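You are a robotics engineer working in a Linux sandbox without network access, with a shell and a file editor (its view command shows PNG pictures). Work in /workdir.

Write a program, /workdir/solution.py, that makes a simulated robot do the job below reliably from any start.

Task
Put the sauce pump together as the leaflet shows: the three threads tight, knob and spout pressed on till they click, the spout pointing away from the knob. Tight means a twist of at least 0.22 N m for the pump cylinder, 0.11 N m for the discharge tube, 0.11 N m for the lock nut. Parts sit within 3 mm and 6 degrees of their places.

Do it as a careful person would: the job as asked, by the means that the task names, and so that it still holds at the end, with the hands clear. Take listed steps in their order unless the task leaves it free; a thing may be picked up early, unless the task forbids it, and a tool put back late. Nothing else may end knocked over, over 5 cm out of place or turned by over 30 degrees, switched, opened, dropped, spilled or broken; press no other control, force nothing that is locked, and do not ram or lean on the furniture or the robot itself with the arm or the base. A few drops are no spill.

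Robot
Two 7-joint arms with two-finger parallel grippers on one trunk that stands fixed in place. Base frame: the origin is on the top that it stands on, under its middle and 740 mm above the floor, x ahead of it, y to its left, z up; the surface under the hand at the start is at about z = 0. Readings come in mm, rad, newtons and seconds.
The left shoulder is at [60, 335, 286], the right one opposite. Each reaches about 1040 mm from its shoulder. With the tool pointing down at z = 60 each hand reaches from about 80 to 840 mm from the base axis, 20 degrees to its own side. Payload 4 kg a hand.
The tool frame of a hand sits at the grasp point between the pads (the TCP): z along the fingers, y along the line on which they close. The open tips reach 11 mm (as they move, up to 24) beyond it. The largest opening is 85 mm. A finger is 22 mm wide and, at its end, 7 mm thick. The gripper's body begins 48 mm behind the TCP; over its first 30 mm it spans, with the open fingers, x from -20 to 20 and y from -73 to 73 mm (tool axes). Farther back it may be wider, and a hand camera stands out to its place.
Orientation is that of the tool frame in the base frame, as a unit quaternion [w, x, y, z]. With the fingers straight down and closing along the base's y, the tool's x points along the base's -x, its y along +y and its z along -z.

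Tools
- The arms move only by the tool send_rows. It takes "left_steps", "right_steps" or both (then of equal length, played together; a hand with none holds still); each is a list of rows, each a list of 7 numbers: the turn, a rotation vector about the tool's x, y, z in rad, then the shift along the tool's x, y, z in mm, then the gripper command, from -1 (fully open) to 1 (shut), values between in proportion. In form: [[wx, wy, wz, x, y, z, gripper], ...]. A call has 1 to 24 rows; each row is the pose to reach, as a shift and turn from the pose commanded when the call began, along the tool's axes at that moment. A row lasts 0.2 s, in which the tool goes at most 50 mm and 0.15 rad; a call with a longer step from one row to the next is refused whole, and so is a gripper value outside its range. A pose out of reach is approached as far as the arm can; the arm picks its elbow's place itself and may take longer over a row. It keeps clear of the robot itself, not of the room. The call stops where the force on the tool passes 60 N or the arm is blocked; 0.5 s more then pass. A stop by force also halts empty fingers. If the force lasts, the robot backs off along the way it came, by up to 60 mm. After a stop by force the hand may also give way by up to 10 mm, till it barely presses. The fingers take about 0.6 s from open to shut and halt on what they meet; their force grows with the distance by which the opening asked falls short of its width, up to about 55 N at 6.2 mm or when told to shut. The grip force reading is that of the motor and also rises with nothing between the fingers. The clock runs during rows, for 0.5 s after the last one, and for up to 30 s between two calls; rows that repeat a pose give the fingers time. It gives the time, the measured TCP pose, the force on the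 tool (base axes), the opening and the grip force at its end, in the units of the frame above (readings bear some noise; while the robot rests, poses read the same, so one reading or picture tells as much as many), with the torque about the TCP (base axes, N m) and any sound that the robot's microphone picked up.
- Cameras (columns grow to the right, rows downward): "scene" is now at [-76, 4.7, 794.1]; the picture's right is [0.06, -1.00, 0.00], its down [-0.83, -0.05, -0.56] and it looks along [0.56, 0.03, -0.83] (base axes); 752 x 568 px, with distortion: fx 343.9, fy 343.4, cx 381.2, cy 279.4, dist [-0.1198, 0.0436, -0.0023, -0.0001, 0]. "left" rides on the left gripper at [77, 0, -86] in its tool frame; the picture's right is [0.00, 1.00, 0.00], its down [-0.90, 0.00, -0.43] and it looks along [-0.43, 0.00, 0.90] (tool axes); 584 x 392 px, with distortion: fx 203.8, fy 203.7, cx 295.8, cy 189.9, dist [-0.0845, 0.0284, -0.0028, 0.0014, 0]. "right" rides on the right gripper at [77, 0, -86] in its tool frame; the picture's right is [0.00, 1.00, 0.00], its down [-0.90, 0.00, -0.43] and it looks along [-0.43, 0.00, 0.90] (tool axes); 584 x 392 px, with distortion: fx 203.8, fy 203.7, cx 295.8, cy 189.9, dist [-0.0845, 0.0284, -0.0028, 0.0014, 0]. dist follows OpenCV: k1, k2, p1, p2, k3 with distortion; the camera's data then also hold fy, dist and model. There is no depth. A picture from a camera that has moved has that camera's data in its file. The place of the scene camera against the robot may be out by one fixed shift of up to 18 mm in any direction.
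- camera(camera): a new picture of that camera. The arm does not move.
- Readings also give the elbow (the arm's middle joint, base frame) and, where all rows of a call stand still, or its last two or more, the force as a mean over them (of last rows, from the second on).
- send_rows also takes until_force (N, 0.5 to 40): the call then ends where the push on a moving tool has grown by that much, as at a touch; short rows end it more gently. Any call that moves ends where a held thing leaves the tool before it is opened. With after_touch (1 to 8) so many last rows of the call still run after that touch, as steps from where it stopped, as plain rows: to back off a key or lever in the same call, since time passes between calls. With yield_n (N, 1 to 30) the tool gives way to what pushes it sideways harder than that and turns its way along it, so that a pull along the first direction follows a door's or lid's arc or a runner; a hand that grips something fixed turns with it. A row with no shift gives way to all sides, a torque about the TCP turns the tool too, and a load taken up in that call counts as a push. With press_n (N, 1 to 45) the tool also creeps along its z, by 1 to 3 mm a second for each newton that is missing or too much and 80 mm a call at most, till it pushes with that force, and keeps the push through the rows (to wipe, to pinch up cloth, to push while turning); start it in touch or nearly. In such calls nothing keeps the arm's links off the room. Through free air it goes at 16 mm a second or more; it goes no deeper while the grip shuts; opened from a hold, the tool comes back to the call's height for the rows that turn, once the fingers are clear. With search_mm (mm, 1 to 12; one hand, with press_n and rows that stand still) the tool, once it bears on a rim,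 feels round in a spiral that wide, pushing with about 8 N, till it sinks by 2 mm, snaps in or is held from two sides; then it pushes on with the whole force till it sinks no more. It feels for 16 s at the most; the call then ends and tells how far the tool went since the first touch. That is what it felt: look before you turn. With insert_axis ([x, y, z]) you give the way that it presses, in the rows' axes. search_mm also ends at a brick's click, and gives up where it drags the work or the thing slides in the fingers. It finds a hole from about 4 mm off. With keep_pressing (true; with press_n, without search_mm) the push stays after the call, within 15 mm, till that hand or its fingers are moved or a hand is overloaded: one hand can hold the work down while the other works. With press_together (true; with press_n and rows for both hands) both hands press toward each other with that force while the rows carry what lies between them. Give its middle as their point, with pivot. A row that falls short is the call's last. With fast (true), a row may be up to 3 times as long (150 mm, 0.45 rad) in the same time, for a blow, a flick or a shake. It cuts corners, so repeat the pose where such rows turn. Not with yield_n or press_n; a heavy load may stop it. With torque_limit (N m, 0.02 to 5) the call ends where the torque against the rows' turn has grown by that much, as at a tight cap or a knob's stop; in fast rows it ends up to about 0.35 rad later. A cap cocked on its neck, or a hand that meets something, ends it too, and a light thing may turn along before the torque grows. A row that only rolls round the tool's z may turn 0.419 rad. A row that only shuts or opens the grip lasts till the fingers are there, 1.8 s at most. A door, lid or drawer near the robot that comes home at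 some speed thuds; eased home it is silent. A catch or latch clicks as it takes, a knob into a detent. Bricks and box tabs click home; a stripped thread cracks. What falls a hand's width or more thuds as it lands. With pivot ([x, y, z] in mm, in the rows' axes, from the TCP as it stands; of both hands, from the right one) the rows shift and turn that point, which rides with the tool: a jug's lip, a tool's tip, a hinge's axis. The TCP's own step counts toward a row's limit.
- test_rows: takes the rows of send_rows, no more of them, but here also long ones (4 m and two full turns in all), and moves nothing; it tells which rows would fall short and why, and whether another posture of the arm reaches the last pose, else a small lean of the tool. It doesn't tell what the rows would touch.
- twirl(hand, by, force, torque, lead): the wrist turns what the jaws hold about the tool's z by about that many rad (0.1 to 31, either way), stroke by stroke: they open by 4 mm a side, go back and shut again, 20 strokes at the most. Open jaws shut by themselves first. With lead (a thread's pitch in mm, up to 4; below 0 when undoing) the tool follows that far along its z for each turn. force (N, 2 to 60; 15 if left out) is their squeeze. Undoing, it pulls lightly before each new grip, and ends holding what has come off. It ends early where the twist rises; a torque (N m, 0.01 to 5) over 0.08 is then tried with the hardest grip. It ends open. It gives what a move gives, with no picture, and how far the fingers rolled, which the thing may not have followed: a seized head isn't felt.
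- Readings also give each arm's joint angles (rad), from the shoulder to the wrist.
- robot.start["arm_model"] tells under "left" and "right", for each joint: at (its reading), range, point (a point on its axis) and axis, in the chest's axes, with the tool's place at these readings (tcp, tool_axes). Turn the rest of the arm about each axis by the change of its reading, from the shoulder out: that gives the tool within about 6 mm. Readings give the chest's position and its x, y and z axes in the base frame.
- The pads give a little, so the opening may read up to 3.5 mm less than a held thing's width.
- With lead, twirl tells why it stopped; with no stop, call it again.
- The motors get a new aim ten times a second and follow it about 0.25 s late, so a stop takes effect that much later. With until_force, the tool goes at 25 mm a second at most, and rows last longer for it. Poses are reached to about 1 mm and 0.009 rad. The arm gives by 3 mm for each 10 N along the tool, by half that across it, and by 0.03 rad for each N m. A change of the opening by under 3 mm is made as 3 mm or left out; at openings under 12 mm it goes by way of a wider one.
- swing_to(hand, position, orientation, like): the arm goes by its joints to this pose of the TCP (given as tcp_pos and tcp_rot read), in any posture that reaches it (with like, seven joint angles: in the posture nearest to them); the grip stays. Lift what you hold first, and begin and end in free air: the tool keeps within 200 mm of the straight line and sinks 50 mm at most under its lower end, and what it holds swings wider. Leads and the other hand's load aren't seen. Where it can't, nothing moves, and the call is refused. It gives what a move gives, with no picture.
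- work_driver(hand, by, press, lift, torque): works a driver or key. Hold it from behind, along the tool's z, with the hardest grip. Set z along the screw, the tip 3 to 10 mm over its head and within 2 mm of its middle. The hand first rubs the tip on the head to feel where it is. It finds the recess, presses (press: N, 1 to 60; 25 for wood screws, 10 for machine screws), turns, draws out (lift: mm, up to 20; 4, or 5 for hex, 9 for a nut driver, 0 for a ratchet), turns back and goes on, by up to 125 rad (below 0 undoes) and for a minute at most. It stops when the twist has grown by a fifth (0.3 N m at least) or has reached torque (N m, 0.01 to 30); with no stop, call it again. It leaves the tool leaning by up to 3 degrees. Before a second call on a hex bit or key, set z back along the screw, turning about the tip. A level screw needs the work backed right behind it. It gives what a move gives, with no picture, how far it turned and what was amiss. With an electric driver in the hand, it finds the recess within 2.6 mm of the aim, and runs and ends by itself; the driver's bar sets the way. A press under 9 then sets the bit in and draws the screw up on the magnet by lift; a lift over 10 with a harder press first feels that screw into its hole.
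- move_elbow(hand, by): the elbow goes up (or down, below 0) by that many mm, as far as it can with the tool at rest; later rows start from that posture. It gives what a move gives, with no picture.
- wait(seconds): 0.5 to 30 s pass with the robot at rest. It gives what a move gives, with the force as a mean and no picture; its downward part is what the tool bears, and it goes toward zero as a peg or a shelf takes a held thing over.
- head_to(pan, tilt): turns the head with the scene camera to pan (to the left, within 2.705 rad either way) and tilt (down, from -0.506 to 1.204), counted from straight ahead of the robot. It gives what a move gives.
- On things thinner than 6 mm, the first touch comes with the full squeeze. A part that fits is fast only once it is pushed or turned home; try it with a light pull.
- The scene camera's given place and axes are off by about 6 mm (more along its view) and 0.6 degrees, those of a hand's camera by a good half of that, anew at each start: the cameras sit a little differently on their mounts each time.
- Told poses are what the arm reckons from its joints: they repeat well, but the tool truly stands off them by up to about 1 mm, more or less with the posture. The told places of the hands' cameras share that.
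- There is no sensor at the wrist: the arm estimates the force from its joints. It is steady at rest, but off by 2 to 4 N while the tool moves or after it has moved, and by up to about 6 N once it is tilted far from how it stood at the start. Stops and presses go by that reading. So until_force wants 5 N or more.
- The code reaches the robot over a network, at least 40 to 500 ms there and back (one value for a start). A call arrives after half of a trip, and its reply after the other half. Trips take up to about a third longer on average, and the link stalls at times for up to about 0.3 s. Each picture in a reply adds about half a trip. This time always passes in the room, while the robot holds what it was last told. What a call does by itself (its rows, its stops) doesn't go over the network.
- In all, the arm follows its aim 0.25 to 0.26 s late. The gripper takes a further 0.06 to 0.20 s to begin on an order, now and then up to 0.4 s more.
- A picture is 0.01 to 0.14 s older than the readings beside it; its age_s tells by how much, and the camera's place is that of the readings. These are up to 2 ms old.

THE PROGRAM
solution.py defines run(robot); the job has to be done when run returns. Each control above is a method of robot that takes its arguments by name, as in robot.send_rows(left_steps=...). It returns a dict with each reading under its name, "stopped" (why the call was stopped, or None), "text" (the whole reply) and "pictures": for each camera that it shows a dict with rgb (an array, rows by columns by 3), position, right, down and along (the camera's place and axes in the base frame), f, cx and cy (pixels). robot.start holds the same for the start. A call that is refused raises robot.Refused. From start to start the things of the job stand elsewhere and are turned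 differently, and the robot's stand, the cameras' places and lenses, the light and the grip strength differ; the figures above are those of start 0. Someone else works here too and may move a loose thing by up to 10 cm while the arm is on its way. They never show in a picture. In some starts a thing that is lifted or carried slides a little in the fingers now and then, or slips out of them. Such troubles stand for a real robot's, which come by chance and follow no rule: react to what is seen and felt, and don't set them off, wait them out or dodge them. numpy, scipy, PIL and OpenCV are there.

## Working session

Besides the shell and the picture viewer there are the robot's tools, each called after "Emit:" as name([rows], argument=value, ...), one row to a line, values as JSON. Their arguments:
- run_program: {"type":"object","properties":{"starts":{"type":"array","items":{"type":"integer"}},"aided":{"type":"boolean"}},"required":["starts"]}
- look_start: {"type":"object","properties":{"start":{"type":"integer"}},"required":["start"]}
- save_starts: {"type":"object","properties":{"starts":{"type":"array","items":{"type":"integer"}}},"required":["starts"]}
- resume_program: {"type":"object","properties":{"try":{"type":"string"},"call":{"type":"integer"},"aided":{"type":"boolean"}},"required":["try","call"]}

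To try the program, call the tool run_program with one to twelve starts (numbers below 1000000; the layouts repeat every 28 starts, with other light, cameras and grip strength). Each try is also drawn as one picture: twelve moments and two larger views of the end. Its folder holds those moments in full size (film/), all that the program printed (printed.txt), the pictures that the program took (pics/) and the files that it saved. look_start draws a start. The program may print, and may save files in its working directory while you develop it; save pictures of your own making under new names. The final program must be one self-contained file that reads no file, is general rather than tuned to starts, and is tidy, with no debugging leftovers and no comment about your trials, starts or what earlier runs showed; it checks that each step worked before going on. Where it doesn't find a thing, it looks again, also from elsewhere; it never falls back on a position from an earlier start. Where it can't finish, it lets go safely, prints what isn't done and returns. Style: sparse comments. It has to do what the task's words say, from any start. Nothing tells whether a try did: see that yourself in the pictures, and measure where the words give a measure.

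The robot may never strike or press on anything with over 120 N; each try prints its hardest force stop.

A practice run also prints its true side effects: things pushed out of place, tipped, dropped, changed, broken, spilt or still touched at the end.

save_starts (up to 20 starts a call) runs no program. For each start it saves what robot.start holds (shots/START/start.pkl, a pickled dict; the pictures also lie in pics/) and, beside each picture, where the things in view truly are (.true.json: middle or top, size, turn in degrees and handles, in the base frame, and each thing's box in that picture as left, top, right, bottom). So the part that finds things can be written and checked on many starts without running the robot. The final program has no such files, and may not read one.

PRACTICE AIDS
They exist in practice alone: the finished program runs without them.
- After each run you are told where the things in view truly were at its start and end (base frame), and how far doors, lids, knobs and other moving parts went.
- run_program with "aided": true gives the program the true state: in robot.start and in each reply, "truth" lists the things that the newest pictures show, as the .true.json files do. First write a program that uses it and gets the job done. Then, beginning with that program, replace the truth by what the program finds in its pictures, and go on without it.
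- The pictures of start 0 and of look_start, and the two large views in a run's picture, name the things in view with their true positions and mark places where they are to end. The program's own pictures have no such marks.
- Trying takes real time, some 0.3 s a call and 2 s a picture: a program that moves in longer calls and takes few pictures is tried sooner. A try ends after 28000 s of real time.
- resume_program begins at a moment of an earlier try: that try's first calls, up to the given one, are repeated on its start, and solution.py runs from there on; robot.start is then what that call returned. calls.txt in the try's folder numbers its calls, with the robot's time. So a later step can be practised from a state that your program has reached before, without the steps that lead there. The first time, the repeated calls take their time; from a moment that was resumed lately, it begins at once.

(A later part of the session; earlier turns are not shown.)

```bash
cd /workdir && wc -l src/*.py && cat src/k_steps.py
```

```text
    80 src/a_base.py
    77 src/b_kin.py
   111 src/c_collide.py
   242 src/d_arm.py
   118 src/e_shapes.py
   247 src/f_vision.py
   187 src/g_parts.py
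   193 src/h_search.py
   213 src/i_bench.py
   262 src/j_handling.py
   480 src/k_steps.py
  2210 total
TURN = 2 * np.pi
BOSS_TOP, PLATE_TOP, CYLINDER_TOP, TUBE_TOP, ROD_TOP = 38.0, 121.0, 116.0, 161.0, 218.5
NUDGES = 1.1 * np.array([(0, 0, 0), (1, 0, 0), (-1, 0, 0), (0, 1, 0), (0, -1, 0), (2, 0, 0), (-2, 0, 0),
                         (1, 1, 0), (-1, -1, 0), (1, -1, 0), (-1, 1, 0), (3, 0, 0), (-3, 0, 0)])


def rolls(T, angle, step):
    return [T @ roll(a) for a in np.linspace(0, angle, int(abs(angle) / step) + 2)[1:]]


def rolled(before, after):
    return (rotvec((inverse(before) @ after)[:3, :3])[2] + 0.1) % TURN - 0.1


class Assembler(Handler):
    """Mounts the parts. The pump's frame lies under the body's middle, with x toward the small port."""

    def mounted(self):
        return [part for part in self.parts.values() if part.seat is not None]

    def pump(self):
        return sum((part.shape.moved(part.seat) for part in self.mounted()), Shape())

    def place_pump(self, T):
        for part in self.mounted():
            part.T = T @ part.seat

    def clutter(self):
        return [solid for part in self.loose() if part.T is not None for solid in part.solids()]

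    def sight_pump(self, views):
        """Measures where the pump stands. Gives how far that is from where it was thought to be."""
        shape, before, clutter = self.pump(), self.body.T, self.clutter()

        def best(starts):
            T, _ = max((fit(shape, T, views, freedom((4, 4, 0), (0, 0, 0.05)), clutter, tries=200) for T in starts),
                       key=lambda f: f[1])
            return fit(shape, T, views, freedom((1, 1, 0), (0, 0, 0.01)), clutter)

        def around(T):
            return [T] + [T @ motion(np.r_[0, 0, 0, 0, 0, turn], u * EX) for turn in (-0.1, -0.25, 0.12) for u in (BIG_PORT, SMALL_PORT)]

        T, self.support = best(around(before))
        if self.support < 0.48:
            middle = apply(inverse(self.board), before[:3, 3])[:2]
            finds = Search(views, self.board, self.fixtures + clutter, middle - 130, middle + 130).proposals(self.body, 3)
            far, support = best([T] + [F @ roll(turn) for F in finds for turn in (0, np.pi)])
            far, support = best(around(far))
            if support > max(self.support + 0.08, 0.35):
                T, self.support = far, support
        plate = self.parts["bridge plate"]
        if plate.seat is not None:  # it has some play, so it only hides the rest
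            shape = sum((p.shape.moved(p.seat) for p in self.mounted() if p is not plate), Shape(solids=plate.solids(plate.seat)))
            T, _ = fit(shape, T, views, freedom((1.5, 1.5, 0), (0, 0, 0.02)), clutter)
        self.place_pump(T)
        return gap(before, T)[0]

    def hover(self, arm, seat, mouth):
        """Pictures of the held part and the mouth that it is to enter; the last one is taken as the hand will stand."""
        part = arm.part
        aside = -EX * (np.hypot(*part.skin[:, :2].T).max() + 8) if part.round else EY * np.copysign(52, arm.held[1, 0])
        for _ in range(3):
            T = shifted(self.body.T @ seat, UP * (mouth - seat[2, 3]))
            tool = self.tool_for(arm, T)
            views = self.study(arm, shifted(tool, 18 * UP), T[:3, 3], [tool], aside)
            if not views:
                raise Trouble(f"the {arm.name} hand can't get at the pump")
            self.check_grip(arm)
            if self.sight_pump(views) < 8:
                return views
        raise Trouble("the pump's place is uncertain")

    def sight_mouth(self, views, u, mouth):
        """How far the mouth seems off its place; the rod can lean."""
        near = self.pump().around(np.array([u, 0, mouth]), 30.0)
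        T, support = fit(near, self.body.T, views, freedom((1.2, 1.2, 0)), self.clutter())
        return (T[:3, 3] - self.body.T[:3, 3]) * (support > 0.3)

    def probe(self, arm, entry, depth):
        """Lowers the held part gently from just over the entry pose. Gives how far it got below that."""
        stopped = arm.move(arm.aimed_at(shifted(entry, 2.0 * UP)), shift=2.5, until_force=7.0)
        if not stopped:
            arm.settle(shifted(entry, 2.0 * UP), 0.25, 4)
            stopped = arm.move(shifted(arm.aim, -UP * (min(depth, 4.0) + 3.5)), shift=1.2, until_force=5.5)
        if not stopped and depth > 4:
            arm.move(shifted(arm.aim, -UP * (depth - 4)), shift=3.0, until_force=7.0)
        return entry[2, 3] - arm.T[2, 3]

    def feel_in(self, arm, entry, depth, nudges, confirm=None):
        """Tries the entry pose and spots round it till the held part goes in. Else it ends over the entry."""
        level = axes_from(UP, np.cross(entry[:3, 1], UP))
        for nudge in nudges:
            sunk = self.probe(arm, shifted(entry, level @ nudge), depth)
            if sunk > min(depth - 5.5 if confirm else 0.6 * depth, 3.5) and (done := confirm(arm) if confirm else True):
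                return done
            if not arm.touched and sunk < 1.0 and depth > 3:
                arm.held, entry, arm.touched = shifted(arm.held, arm.T[2, :3] * sunk), shifted(entry, -sunk * UP), True
            arm.move(shifted(arm.T, UP * max(entry[2, 3] + 3 - arm.T[2, 3], 3.0)), shift=8.0)
            self.check_grip(arm)
        return False

    def check_hold(self, arm, views):
        """Measures the held part; asks for a new grip if it has swung round or can't be made out."""
        part, before = arm.part, arm.held
        faint = self.measure_held(arm, views) < 0.36 * part.usual and self.doubted.count(part.name) < 2
        if faint or gap(before, arm.held)[1] > 0.15:
            self.doubted.append(part.name)
            raise Trouble(f"the {part.name} does not sit in the fingers as it should")

    def insert(self, arm, seat, mouth, depth, confirm=None):
        """Lowers the held part till its end is `depth` past the mouth, or till it stops well inside."""
        for nudges in (NUDGES[:5], NUDGES, 1.6 * NUDGES):
            views = self.hover(arm, seat, mouth)
            self.check_hold(arm, views)
            off = self.sight_mouth(views, seat[0, 3], mouth)
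            entry = shifted(self.tool_for(arm, self.body.T @ seat), UP * (mouth - seat[2, 3]) + off)
            arm.move(shifted(entry, 14 * UP), shift=15.0)
            if done := self.feel_in(arm, entry, depth, nudges, confirm):
                return done
            arm.move(shifted(arm.aim, 17 * UP), shift=8.0)
        raise Trouble(f"the {arm.part.name} would not go into its place")

    def turning_room(self, arm, solids):
        """How far the open hand can roll back and forth."""
        angles = np.arange(0, 6.5, 0.1)
        spheres, room = hand_spheres(min(FULLY_OPEN, arm.gripped + 9)), []
        for sign in (-1, 1):
            path = np.array([arm.T @ roll(sign * a) for a in angles])
            q, reached = arm.track(path)
            blocked = ~reached
            for space, least in ((clearance(carried(spheres, path), solids), 4.0), (clearance(arm.links(q), solids), 25.0),
                                 (100 * arm.kin.margin(q), 25.0)):
                blocked |= space < min(least, space[0] - 0.5)
            room.append(angles[max(np.argmax(np.r_[blocked, True]) - 1, 0)])
        return room

    def holds_fast(self, arm):
        """Tries the held part with a light pull."""
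        arm.move(shifted(arm.T, UP))
        rest, height, force = arm.aim, arm.T[2, 3], arm.force[2]
        arm.move(shifted(rest, 4 * UP), shift=1.5)
        pull = (force - arm.force[2] + 2.5 * (height + 4 - arm.T[2, 3])) / 2
        arm.move(shifted(rest, -UP), shift=1.5)
        return pull > 3.0

    def stroke(self, arm, angle):
        """Turns the held part while pressing the pump onto the board. Tells whether the twist stopped it."""
        return arm.send(rolls(arm.aim, angle, 0.25), torque_limit=0.35, press_n=14.0, keep_pressing=True)

    def ease_off(self, arm):
        arm.move(shifted(arm.aim, UP * max(0.0, arm.force[2]) / 2.8), shift=4.0)

    def start_thread(self, arm, height, mouth):
        """Gives the part a first turn. Tells by how much, if the thread, which begins at that height, has taken it."""
        if arm.part.plain and height - (arm.T @ arm.held)[2, 3] > 1.0:
            arm.move(shifted(arm.aim, -3 * UP), shift=1.2, until_force=5.5)
            if height - (arm.T @ arm.held)[2, 3] > 3.5:
                arm.move(shifted(arm.T, UP * (mouth - height + 20)), shift=6.0)
                raise Reversed(f"the {arm.part.name} slid over its thread")
        angle = float(np.clip(self.turning_room(arm, self.solids())[1] - 0.1, 0.3, 2.0))
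        self.stroke(arm, angle)
        self.ease_off(arm)
        return angle * self.holds_fast(arm)

    def grip_anew(self, arm, place, solids):
        """Opens, rolls back and grips again. Gives the angle that the hand can turn from there."""
        arm.grip(arm.gripped + 9)
        arm.aim = arm.T
        upright = pose(place, axes_from(-UP, arm.T[:3, 0]))
        arm.move(shifted(upright, 3 * UP))
        arm.lift_elbow(40.0)
        back, forth = self.turning_room(arm, solids)
        back = min(back, max(0.0, 5.9 - forth), 3.2)
        arm.send(rolls(arm.aim, -back, 0.4))
        arm.move(arm.aimed_at(upright @ roll(-back)))
        arm.settle(upright @ roll(-back), 0.6, 2)
        arm.grip(0.0)
        if abs(arm.width - arm.gripped) > 3:
            raise Trouble(f"the fingers have lost the {arm.part.name}")
        return back + forth

    def tighten(self, arm, steps, enough, press):
        """Turns on by small steps. Tells whether the twist, which reads noisily, has surely become enough."""
        twists = []
        for _ in range(steps):
            arm.send(rolls(arm.aim, 0.045, 0.1), press_n=press, keep_pressing=True)
            twists.append(arm.reading("torque")[2])
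            if any(np.mean(twists[-n:]) > enough + 0.04 + 0.22 / np.sqrt(n) for n in range(2, len(twists) + 1)):
                return True
        return False

    def screw(self, arm, pitch, turns, needed, turned):
        """Turns the held part down its thread, stroke by stroke, till it is tight."""
        others, idle, stiff = self.solids(), [0.08], False
        top = np.r_[(arm.T @ arm.held)[:2, 3], arm.T[2, 3] + 1]
        room = self.turning_room(arm, others)[1]
        for _ in range(45):
            start, left, tight = arm.T, (turns - turned) * TURN, False
            if left > 0.5 and room > 0.3 and not stiff:
                stiff = self.stroke(arm, min(room - 0.1, left - 0.3, 5.9)) or arm.reading("torque")[2] > 0.33
                idle += [] if stiff else [arm.reading("torque")[2]]
                room, left = room - rolled(start, arm.T), left - rolled(start, arm.T)
            if (stiff or left <= 0.5) and room > 0.8:
                tight = self.tighten(arm, min(int(room / 0.045) - 2, 14 if left > 0.5 else 30),
                                     max(needed, 0.2 * (left > 1)) + np.median(idle), 7 + 45 * needed)
                stiff = False
            turned += rolled(start, arm.T) / TURN
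            self.ease_off(arm)
            if tight:
                return
            if turned > turns + 1.5:
                break
            room = self.grip_anew(arm, top - UP * pitch * min(turned, turns), others)
        raise Trouble(f"the {arm.part.name} did not come tight")

    def clicked(self):
        return any(re.search("click|snap", sound) for sound in self.heard)

    def push(self, arm, lowest, limit):
        """Pushes straight down by small steps till something clicks, or to the height or the force given."""
        start = arm.T[:2, 3]
        while arm.T[2, 3] > lowest and arm.force[2] < limit and not self.clicked():
            if arm.move(shifted(arm.aim, np.r_[0.7 * (start - arm.T[:2, 3]), -2.0]), shift=1.0):
                break
        self.ease_off(arm)

    def press_home(self, part):
        """Presses a part down with the finger tips: on the knob's top, or on the shoulder of the spout's socket."""
        opening, height = (0.0, part.height) if part.round else (12.5, 24.0)
        tools = np.array([pose(apply(part.T, UP * (height + finger_reach(opening))), self.body.T[:3, :3] @ rot(UP * turn) @ TOOL_DOWN)
                          for turn in (SPINS if part.round else (0, np.pi))])
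        tools = tools[clearance(carried(hand_spheres(30.0), tools), self.things(part)) > 3]
        costs = np.array([arm.effort(tools, self.solids()) for arm in self.arms.values()])
        if not np.isfinite(costs).any():
            raise Trouble(f"no hand can press the {part.name}")
        hand, k = np.unravel_index(costs.argmin(), costs.shape)
        arm, tool = self.arms[HANDS[hand]], tools[k]
        self.make_way(arm)
        arm.grip(30.0)
        arm.travel(shifted(tool, 50 * UP), self.solids(), [tool])
        arm.move(arm.aimed_at(shifted(tool, 20 * UP)))
        arm.settle(shifted(tool, 20 * UP))
        arm.grip(opening)
        arm.move(shifted(arm.aim, -22 * UP), shift=2.0, until_force=7.0)
        self.push(arm, tool[2, 3] - 4, 53.0)
        arm.move(shifted(arm.T, 4 * UP))
        arm.grip(30.0)
        arm.move(shifted(arm.aim, 45 * UP))
        self.last = arm

    def pick(self, part, u, z):
        """Fetches the part. Gives the arm and the seat on the pump, spun to suit that hand."""
        arm, seat = self.fetch(part, self.body.T @ pose((u, 0, z)))
        return arm, pose((u, 0, z), self.body.T[:3, :3].T @ seat[:3, :3])

    def take_hold(self, part, turn=0.0):
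        """Grips a part that is on the pump, so that it can be turned by that much."""
        off = self.inspect(part)[1]
        part.T = shifted(part.T, UP * max(0.0, off[2, 3] - 1)) @ roll(0.0 if part.round else rotvec(off[:3, :3])[2])
        plan = self.plan(part, part.grasps(True), [(part.T @ roll(turn), 0.0)])[1]
        if not plan:
            raise Trouble(f"no hand can take the {part.name}")
        arm, way, part.T, _ = plan
        self.make_way(arm)
        self.close_on(arm, part, way)
        part.seat = None
        return arm

    def swivel(self, part, turn):
        """Turns the plate or the spout about the discharge tube."""
        seat, arm = part.seat, self.take_hold(part, turn)
        try:
            arm.move(motion(np.r_[0, 0, 0, turn * UP], apply(self.body.T, SMALL_PORT * EX)) @ arm.aim, turn=0.02)
        finally:
            self.release(arm, seat[0, 3], seat[2, 3])

    def release(self, arm, u, z):
        part, self.last = arm.part, arm
        self.let_go(arm)
        part.seat = pose((u, 0, z))
        self.released.add(part.name)
        self.place_pump(self.body.T)

    def inspect(self, part):
        """Looks at a part on the pump. Tells whether it is there, and gives its pose as seen from its seat."""
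        top, arm = apply(part.T, UP * part.height), self.last
        self.make_way(arm)
        views = self.study(arm, pose(top + 45 * UP, axes_from(-UP, arm.T[:3, 0])), top, aside=-25 * EX)
        seat, part.seat, part.T = part.seat, None, None
        self.sight_pump(views)
        others, found = self.things(part), []
        free = freedom((0.6, 0.6, 1.5), 0.02) if part.round else freedom((1.2, 1.2, 1.5), (0.02, 0.02, 0.08))
        for rise in (0.0, 4.0, 9.0, -10.0)[:3 + (part.name == "second collar")]:
            for turn in SPINS if isinstance(part, Spout) else (0.0,):
                T, support = fit(part.shape, shifted(self.body.T @ seat @ roll(turn), rise * UP), views, free, others,
                                 UP * part.height / 2, part.layer, 150)
                found.append((support / part.usual - 0.01 * max(rise, 0) - 0.05 * (turn > 0), T))
        likeness, T = max(found, key=lambda f: f[0])
        likeness = max((likeness + tint(part, T, views, others)) / 2, 0.0 if isinstance(part, Ball) else likeness)
        part.seat = seat
        self.place_pump(self.body.T)
        off = inverse(part.T) @ T
        self.likeness = likeness
        return likeness > ALIKE and off[2, 3] > -6, off

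    def drop_in(self, part, u, z, mouth, low=None):
        """Lowers a part to its seat, or to `low` where the fingers can go no deeper."""
        if part.seat is None:
            arm, seat = self.pick(part, u, low or z)
            self.insert(arm, seat, mouth, mouth - seat[2, 3] - 1.5 * bool(low))
            self.release(arm, u, z)
        self.check(part)

    def steer_down(self, part, u, z, mouth, low):
        """Takes a part down the rod, then steers it over the tube (the plate) or into the plate's hole (the bush)."""
        if part.seat is None:
            arm, seat = self.pick(part, u, low)
            self.insert(arm, seat, ROD_TOP, ROD_TOP - mouth - 9)
        else:
            arm = self.take_hold(part)
            arm.move(shifted(arm.T, UP * max(4.0, self.body.T[2, 3] + mouth + 4 - (arm.T @ arm.held)[2, 3])), shift=4.0)
        T = arm.T @ arm.held
        place = np.r_[T[:2, 3], self.body.T[2, 3] + mouth]
        if part.round:
            plate = self.parts["bridge plate"]
            seen, _ = fit(plate.shape, plate.T, [arm.picture()], freedom((1, 1, 0), (0, 0, 0.015)), self.things(plate))
            place = apply(seen, (u, 0, plate.height))
        entered = self.feel_in(arm, self.tool_for(arm, pose(place, T[:3, :3])), mouth - low, NUDGES)
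        self.release(arm, u, z)
        if self.check(part)[2, 3] > 2.2 or not entered:
            raise Trouble(f"the {part.name} would not go down to its seat")

    def screw_on(self, part, u, z, mouth, pitch, turns, needed):
        if part.seat is None:
            arm, seat = self.pick(part, u, z + pitch * turns)
            start = seat[2, 3]
            turned = self.insert(arm, seat, mouth, mouth - start + 1, lambda _: self.start_thread(arm, start, mouth)) / TURN
        else:
            arm, turned = self.take_hold(part), 0.0
        try:
            self.screw(arm, pitch, turns, needed, turned)
        finally:
            self.release(arm, u, z)
        self.check(part)

    def press_on(self, part, u, z, mouth):
        if part.seat is None:
            arm, seat = self.pick(part, u, z)
            self.heard.clear()
            self.insert(arm, seat, mouth, 6.0)
            self.push(arm, self.tool_for(arm, self.body.T @ seat)[2, 3] - 3, 26.0)
            self.release(arm, u, z)
        for presses in range(3):
            self.straighten(part)
            if self.clicked():
                return
            if presses < 2:
                self.press_home(part)
        self.unsure.append(f"no click was heard from the {part.name}")

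    def straighten(self, part):
        """Checks a part on the pump and, if it is the spout, turns it to point away from the knob."""
        for _ in range(9):
            askew = rotvec(self.check(part)[:3, :3])[2]
            if part.round or abs(askew) < 0.07:
                return
            self.swivel(part, -np.clip(askew, -0.5, 0.5))
        raise Trouble(f"the {part.name} would not point the right way")

    def true_plate(self, aside, within):
        """Measures the plate, and turns it till its big hole lies that far beside the rod."""
        plate = self.parts["bridge plate"]
        for tries_left in (2, 1, 0):
            there, off = self.inspect(plate)
            if not there:
                return
            plate.seat = plate.seat @ pose(off[:3, 3] * (1, 1, 0)) @ roll(rotvec(off[:3, :3])[2])
            self.place_pump(self.body.T)
            error = apply(plate.seat, BIG_PORT * EX)[1] - aside
            if abs(error) < within or not tries_left:
                return
            self.swivel(plate, error / (SMALL_PORT - BIG_PORT))

    def lay_plate(self, part, *how):
        """The lock nut will take plate and tube round a little, so the plate is laid a little the other way."""
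        self.steer_down(part, *how)
        self.true_plate(-1.1, 1.1)

    def lock_plate(self, part, *how):
        self.screw_on(part, *how)
        self.true_plate(0.2, 1.9)

    def steps(self):
        """The leaflet's steps: part, means, place along the pump, height of the seat, and what the means needs."""
        return [("white ball", self.drop_in, BIG_PORT, 26.0, BOSS_TOP, 35.5),
                ("blue ball", self.drop_in, SMALL_PORT, 26.0, BOSS_TOP, 35.5),
                ("seal", self.drop_in, BIG_PORT, 26.0, BOSS_TOP, 31.5),
                ("cylinder", self.screw_on, BIG_PORT, 31.0, BOSS_TOP, 2.0, 3, 0.22),
                ("discharge tube", self.screw_on, SMALL_PORT, 26.0, BOSS_TOP, 2.0, 3, 0.11),
                ("plunger", self.drop_in, BIG_PORT, 50.0, CYLINDER_TOP),
                ("bridge plate", self.lay_plate, 0.0, 116.0, TUBE_TOP, 116.0),
                ("lock nut", self.lock_plate, SMALL_PORT, 121.0, TUBE_TOP, 1.5, 6, 0.11),
                ("guide bush", self.steer_down, BIG_PORT, 116.0, PLATE_TOP, 118.5),
                ("first collar", self.drop_in, BIG_PORT, 131.0, ROD_TOP, 153.0),
                ("second collar", self.drop_in, BIG_PORT, 141.0, ROD_TOP, 153.0),
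                ("spring", self.drop_in, BIG_PORT, 151.0, ROD_TOP, 153.0),
                ("washer", self.drop_in, BIG_PORT, 201.0, ROD_TOP, 204.0),
                ("knob", self.press_on, BIG_PORT, 208.5, ROD_TOP),
                ("spout", self.press_on, SMALL_PORT, 143.0, TUBE_TOP)]

    def check(self, part):
        """Makes sure that a part let go on the pump is there and has not fallen elsewhere. Gives its pose from its seat."""
        there, off = self.inspect(part)
        if not there:
            near, part.seat, part.T = part.centre * (1, 1, 0), None, None
            self.locate(part, near)
            raise Trouble(f"the {part.name} is not on the pump")
        return off

    def look_for_dropped(self, arm, u, z):
        part = arm.part
        near = apply(arm.T @ arm.held, part.middle) * (1, 1, 0)
        if norm(near[:2] - apply(self.body.T, (u, 0, 0))[:2]) < 30:
            self.release(arm, u, z)
            self.heard.clear()
            self.check(part)
        else:
            self.let_go(arm)
            part.T = None
            self.locate(part, near)

    def carry_out(self, name, step, u, z, *how):
        part, trouble = self.parts[name], None
        for _ in range(8):
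            try:
                for arm in self.arms.values():
                    if arm.part and isinstance(trouble, Dropped):
                        self.look_for_dropped(arm, u, z)
                    elif arm.part:
                        self.set_aside(arm)
                if isinstance(trouble, Missing) and part.name in self.released:
                    self.unsure.append(f"the {name} is hard to see on the pump, though it lies nowhere else")
                    part.seat = pose((u, 0, z))
                    return self.place_pump(self.body.T)
                if isinstance(trouble, Reversed):
                    part.T, part.sided = part.end_over_end(part.T), True
                elif trouble and not isinstance(trouble, Dropped) and part.seat is None and part.T is not None:
                    self.look_again(part)
                return step(part, u, z, *how)
            except (Trouble, Dropped, self.robot.Refused) as raised:
                trouble = raised
                print(f"{name}: {trouble}")
        raise Trouble(f"the {name} could not be mounted")

    def stand_clear(self):
        for arm in self.arms.values():
            try:
                if arm.part:
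                    self.set_aside(arm)
            except (Trouble, Dropped, self.robot.Refused):
                self.let_go(arm)
            try:
                arm.travel(PARKING[arm.name], self.solids())
            except (Trouble, self.robot.Refused) as trouble:
                print(trouble)


def run(robot):
    bench = Assembler(robot)
    steps = bench.steps()
    try:
        bench.get_bearings()
        while steps:
            bench.carry_out(*steps[0])
            steps.pop(0)
        print(f"All steps are done, but {'; '.join(bench.unsure)}." if bench.unsure else "The pump is put together.")
    except (Trouble, robot.Refused, ValueError, IndexError) as trouble:
        print(f"Stopped: {trouble}. Not done: {', '.join(step[0] for step in steps)}.")
    if bench.fixtures:
        bench.stand_clear()
```

```bash
cd /workdir && cat src/j_handling.py
```

```text
SLACK, LIFT = 12.0, 30.0
DEPTH_TRUST = 0.5  # a single camera tells distance poorly


class Handler(Bench):
    """Picks parts up, turns them the right way up and puts them down."""

    def chances(self, arm, part, T, ways):
        """For the part at T, per way of holding it: the cost and the part's pose, spun about its axis if it is round."""
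        top = np.arctan2(T[2, 1], T[2, 0]) if abs(T[2, 2]) < 0.98 else 0.0
        spins = np.array([T @ roll(top + a) for a in part.spins] if part.round else [T])
        tools = spins[None] @ np.array([way[0] for way in ways])[:, None]
        costs = np.where((tools[..., 2, 2] < 0.03) & (np.abs(tools[..., 2, 1]) < 0.75), 0.0, np.inf)
        costs += 1.5 * np.abs(tools[..., 2, 1]) + 0.8 * (1 + tools[..., 2, 2]) ** 2
        things, own, widths = self.things(part), part.solids(T), np.array([way[1] for way in ways])
        for width in set(widths):
            shut, wide = hand_spheres(width), hand_spheres(min(FULLY_OPEN, width + SLACK))
            for spheres, back, up, solids, least in (
                    (shut, 0, 0, self.surfaces(), 1.0), (HAND_BODY, 0, 0, self.surfaces(), 5.0),
                    (shut, 0, 0, own, -0.6), (shut, 0, 0, things, 1.0),
                    (wide, 0, 0, self.surfaces(), 1.0), (wide, 0, 0, things, 1.0), (wide, 25, 0, things + own, 2.0),
                    (wide, 50, 0, things + own, 3.0), (shut, 0, 15, things, 1.5), (shut, 0, LIFT, things, 3.0)):
                live = np.isfinite(costs) & (widths == width)[:, None]
                room = clearance(carried(spheres, pose(up * UP) @ tools[live] @ pose((0, 0, -back))), solids, 8.0)
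                costs[live] += np.where(room < least, np.inf, 0.2 * (8 - room) * (solids is things))
        live = np.isfinite(costs)
        costs[live] += np.maximum(*(arm.effort(tools[live] @ pose((0, 0, -back)), self.solids(part)) for back in (0, 50)))
        return costs.min(axis=1), spins[costs.argmin(axis=1)]

    def plan(self, part, ways, places):
        """The cheapest arm, way, pose of the part now and pose at one of the (pose, cost) places; None if there is none."""
        best = (np.inf, None)
        for arm, now in [(arm, T) for arm in self.arms.values() for T in part.same_poses(part.T)]:
            first, starts = self.chances(arm, part, now, ways)
            first += [way[2] + 2.0 * self.failures.get((part.name, arm.name, way[0].tobytes()), 0) for way in ways]
            first += 0.5 * (gap(arm.T, PARKING[arm.name])[0] < 30)
            for T, extra in places:
                usable = np.flatnonzero(first + extra < best[0])
                if len(usable):
                    second, ends = self.chances(arm, part, T, [ways[k] for k in usable])
                    total = first[usable] + second + extra
                    k = total.argmin()
                    if total[k] < best[0]:
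                        best = (total[k], (arm, ways[usable[k]], starts[usable[k]], ends[k]))
        return best

    def free_spots(self, part, count=3):
        """Places on the board with the most room round them."""
        grid = np.array([(u, v, BOARD_TOP) for u in range(-240, 241, 12) for v in range(-150, 61, 12)], float)
        points = apply(self.board, grid)
        room = np.full(len(grid), 75.0)
        for solid in self.things(part):
            tall = max(solid.T[2, 3] + solid.half[-1] - 40, 0)
            room = np.minimum(room, solid.distance(points + 3 * UP) - min(0.25 * tall, 30))
        worth, spots = room - 0.04 * np.abs(grid[:, 0] - 40) + 0.05 * grid[:, 1], []
        for _ in range(count):
            k = worth.argmax()
            spots.append((points[k], (75 - room[k]) / 30))
            worth[np.linalg.norm(points - points[k], axis=1) < 70] = -np.inf
        return spots

    def put_down_places(self, part, rests, turns):
        """Poses at free spots. Where the fingers need it, a part that can't topple may be let go 4 mm over the board."""
        places = [(resting(part, rot(UP * turn) @ rest, spot + 4 * UP * (part.height * abs(rest[2, 2]) < 40)), cost)
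                  for spot, cost in self.free_spots(part) for rest in rests for turn in turns]
        room = clearance(carried(np.pad(part.skin, ((0, 0), (0, 1))), np.array([T for T, _ in places])), self.things(part))
        return [place for place, space in zip(places, room) if space > 6]

    def next_move(self, part, seat):
        """How to take the part: to its seat if that can be done well, else to a spot where it rests better."""
        direct = self.plan(part, part.grasps(True), [(seat, 0.0)])
        if direct[0] < 7.0:
            return direct[1], True
        ways = part.grasps(False)
        for rests, turns in part.layings():
            places = self.put_down_places(part, rests, turns)
            if not part.round or abs(rests[0][2, 2]) < 0.4:
                places = [(T, cost + self.cost_after(part, self.fallen(part, T), seat)) for T, cost in places]
            cost, plan = self.plan(part, ways, places)
            if plan and (direct[1] is None or (cost < direct[0] + 4 and part.name not in self.moved)):
                return plan, False
        if direct[1] is None:
            raise Trouble(f"no hand can take the {part.name}")
        return direct[1], True

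    def cost_after(self, part, T, seat):
        """What the next move would cost with the part put down at T."""
        before, part.T = part.T, T
        if part.round:
            cost = self.plan(part, part.grasps(False), self.put_down_places(part, part.rests()[:1], [0.0])[:1])[0]
        else:
            cost = self.plan(part, part.grasps(True), [(seat, 0.0)])[0]
        part.T = before
        return cost

    def fallen(self, part, T):
        """How the part comes to rest when it is let go at T, just over the board."""
        axes = axes_from(UP, T[:3, 0]) if part.round and T[2, 2] > 0.7 else T[:3, :3]
        return resting(part, axes, np.r_[apply(T, part.middle)[:2], self.board[2, 3] + BOARD_TOP])

    def levelled(self, part):
        """The part's pose, set level on what bears it if it plainly stands there."""
        if part.T[2, 2] < 0.95:
            return part.T
        T = pose(axes=axes_from(UP, part.T[:3, 0]))
        T = shifted(T, part.centre - apply(T, part.middle))
        at_home = part.home is not None and norm(T[:3, 3] - (self.board @ part.home)[:3, 3]) < 4
        space = T[2, 3] - (self.board @ part.home)[2, 3] if at_home else hover(part, T, self.board)
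        foot = apply(inverse(self.board) @ T, part.skin[part.skin[:, 2] < 1])
        borne = (np.abs(foot[:, :2] - BOARD_MIDDLE) < BOARD_HALF).all(axis=1).mean()
        plain = part.T[2, 2] > 0.995 or (part.size < 25 and borne in (0, 1))
        return shifted(T, -space * UP) if plain and abs(space) < 2.5 else part.T

    def examine(self, part, views):
        """Measures a loose part in close views. Tells whether all is still much as it was thought to be."""
        before, others = part.T, self.things(part)
        found = settle_on(part, before, views, others, 3.0, self.board)
        if (part.size < 25 and part.home is None) or found[1] < 0.7:
            found = try_rests(part, found, views, others, self.board)
        if found[1] < 0.8:
            found = polish(part, found, views, others, 12, self.board)
        gone, centre = self.recheck(views, part), part.centre
        part.T = settle_on(part, found[0], views, others, 1.0, self.board)[0] if found[1] > ALIKE - 0.13 else None
        if part.T is None:
            self.mistaken.append((part, centre))
            gone.append(centre)
        for point in gone[-1:]:
            self.search_around(views, point)
        self.locate(part, centre)
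        part.T = self.levelled(part)
        if part.plain and part.T[:3, 2] @ before[:3, 2] < -0.5:
            part.T = part.end_over_end(part.T)
        if part.round:
            part.T = part.T @ pose(axes=axes_from(UP, part.T[:3, :3].T @ before[:3, 0]))
        far, turned = gap(before @ pose(part.middle), part.T @ pose(part.middle))
        return not gone and far < 5 and turned < 0.15

    def take(self, arm, part, way):
        """Grips the part and lifts it. Tells whether it did, or found things changed first."""
        grip, width, _ = way
        self.make_way(arm)
        arm.grip(FULLY_OPEN if width > 40 else 70.0)
        tool = part.T @ grip
        views = self.study(arm, tool @ pose((0, 0, -50)), part.centre, [tool, shifted(tool, LIFT * UP)])
        if not views:
            raise Trouble(f"the {arm.name} hand can't get at the {part.name}")
        if not self.examine(part, views):
            return False
        self.close_on(arm, part, way)
        arm.move(shifted(arm.aim, LIFT * UP), shift=8.0)
        self.check_grip(arm)
        return True

    def off_ground(self, tool, width):
        """The tool's pose, raised if the fingers would touch the board or the table."""
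        return shifted(tool, UP * max(0.0, 1.2 - clearance(carried(hand_spheres(width), tool[None]), self.surfaces())[0]))

    def close_on(self, arm, part, way):
        grip, width, _ = way
        tool = self.off_ground(part.T @ grip, width)
        arm.opening = min(FULLY_OPEN, width + SLACK)
        arm.travel(tool @ pose((0, 0, -45)), self.solids(), [tool, shifted(tool, LIFT * UP)])
        if arm.move(tool, shift=8.0, until_force=12.0):
            arm.move(tool @ pose((0, 0, -50)))
            raise Trouble(f"the fingers met something at the {part.name}")
        arm.settle(tool, 0.6, 2)
        arm.grip(max(0.0, width - part.squeeze))
        held = inverse(arm.T) @ part.T
        held[1, 3] -= apply(held @ grip, UP * (finger_reach(width) - 5))[1]
        arm.part, arm.held, arm.gripped, arm.touched, part.T = part, held, arm.width, False, None
        self.released.discard(part.name)
        if not -5.0 < arm.width - width < 2.5 or (width > part.squeeze + 1 and arm.width < width - part.squeeze - 0.5):
            self.let_go(arm)
            raise Trouble(f"the fingers missed the {part.name}")

    def check_grip(self, arm):
        if arm.width < arm.gripped - 1.5:
            raise Dropped(f"the {arm.part.name} slipped from the fingers")

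    def let_go(self, arm):
        """Opens the hand and draws it back."""
        part = arm.part
        part.T, arm.part = arm.T @ arm.held, None
        arm.grip(min(FULLY_OPEN, arm.gripped + SLACK + 2))
        arm.aim = arm.T
        arm.move(arm.aim @ pose((0, 0, -50)), shift=15.0)

    def measure_held(self, arm, views):
        """Finds how the part sits between the fingers. It may have slid downward or swung round."""
        part, views = arm.part, [view.in_hand() for view in views]
        pivot = apply(inverse(arm.held), (0, 0, finger_reach(arm.width) - 7))
        down = axes_from(-arm.T[2, :3] * (1, 0, 1))
        turns = np.array([0.01, 0.03, 0.01]) * (not isinstance(part, Ball))
        spin = freedom(0, (0, 0, 0.04 * isinstance(part, Spout)), arm.held[:3, :3])
        free = np.hstack([freedom((0.9, 0.9, 0.15), axes=down), freedom(0, turns), spin])
        T, support = fit(part.shape, arm.held, views, free, pivot=pivot, layer=part.layer)
        deeper = (T[:3, 3] - arm.held[:3, 3]) @ down[:, 0]
        found = (shifted(T, -(1 - DEPTH_TRUST) * deeper * down[:, 0]), support)
        for slid in (3.0, 8.0):
            free = np.hstack([freedom((0.25, 0.8, 3.0), axes=down), freedom(0, turns * (1, 2, 1))])
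            T, support = fit(part.shape, shifted(arm.held, slid * down[:, 2]), views, free, pivot=pivot, layer=part.layer)
            if support > found[1] + 0.04 and (apply(T, part.middle) - apply(arm.held, part.middle)) @ down[:, 2] > 1.5:
                found, arm.touched = (T, support), False
        for swing in (0.25, -0.25, 0.5, -0.5) if found[1] < 0.7 * part.usual and turns.any() else ():
            start = motion(np.r_[0, 0, 0, swing * EY], apply(arm.held, pivot)) @ arm.held
            free = np.hstack([freedom((1.0, 0.8, 2.0), axes=down), freedom(0, turns * (1, 3, 1))])
            T, support = fit(part.shape, start, views, free, pivot=pivot, layer=part.layer)
            if support > found[1] + 0.12:
                found = (T, support)
        arm.held = found[0]
        return found[1]

    def tool_for(self, arm, T):
        """The tool's pose that brings the held part to T; a round part may be spun about its axis."""
        return T @ inverse(arm.held)

    def put_down(self, arm, T):
        part, tool = arm.part, self.tool_for(arm, T)
        arm.travel(shifted(tool, LIFT * UP), self.solids(), [tool, tool @ pose((0, 0, -50))])
        self.check_grip(arm)
        self.measure_held(arm, [arm.picture()])
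        tool = self.off_ground(self.tool_for(arm, shifted(T, -(hover(part, T, self.board) + 0.3) * UP)), arm.gripped)
        arm.move(shifted(tool, 6 * UP), shift=10.0)
        arm.move(arm.aimed_at(tool), shift=1.6, until_force=8.0)
        self.let_go(arm)
        part.T = self.fallen(part, T)
        self.moved.add(part.name)

    def fetch(self, part, seat):
        """Gets the part into a hand that can mount it. Gives the arm, and the seat's pose spun to suit that hand."""
        for _ in range(8):
            self.locate(part)
            (arm, way, part.T, end), final = self.next_move(part, seat)
            key = (part.name, arm.name, way[0].tobytes())
            self.failures[key] = self.failures.get(key, 0) + 1
            taken = self.take(arm, part, way)
            self.failures[key] -= 1
            if taken and final:
                return arm, end
            if taken:
                self.put_down(arm, end)
        raise Trouble(f"the {part.name} could not be brought into the hand")

    def set_aside(self, arm):
        """Puts the held part down at a free spot, lying or standing as it is held."""
        part = arm.part
        now = (arm.T @ arm.held)[:3, :3]
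        rests = [axes_from(rest[:, 2], now[:, 0]) if part.round and abs(rest[2, 2]) > 0.99 else rest
                 for rest in part.rests() if not 0.09 < abs(rest[2, 2]) < 0.99 or not part.round]
        places = [(T @ roll(spin), cost) for T, cost in self.put_down_places(part, rests, SPINS[::2])
                  for spin in (SPINS[::4] if part.round and abs(T[2, 2]) < 0.99 else (0,))]
        tools = np.array([self.tool_for(arm, T) for T, _ in places])
        costs = arm.effort(tools, self.solids()) + [cost + gap(arm.T, T)[1] for (_, cost), T in zip(places, tools)]
        costs[clearance(carried(hand_spheres(min(FULLY_OPEN, arm.gripped + SLACK + 2)), tools), self.solids()) < 1] = np.inf
        if not np.isfinite(costs.min()):
            raise Trouble(f"there is no room to put the {part.name} down")
        self.put_down(arm, places[costs.argmin()][0])

    def look_again(self, part):
        """Finds a loose part anew, from above."""
        near, part.T = part.centre * (1, 1, 0), None
        self.locate(part, near)
```

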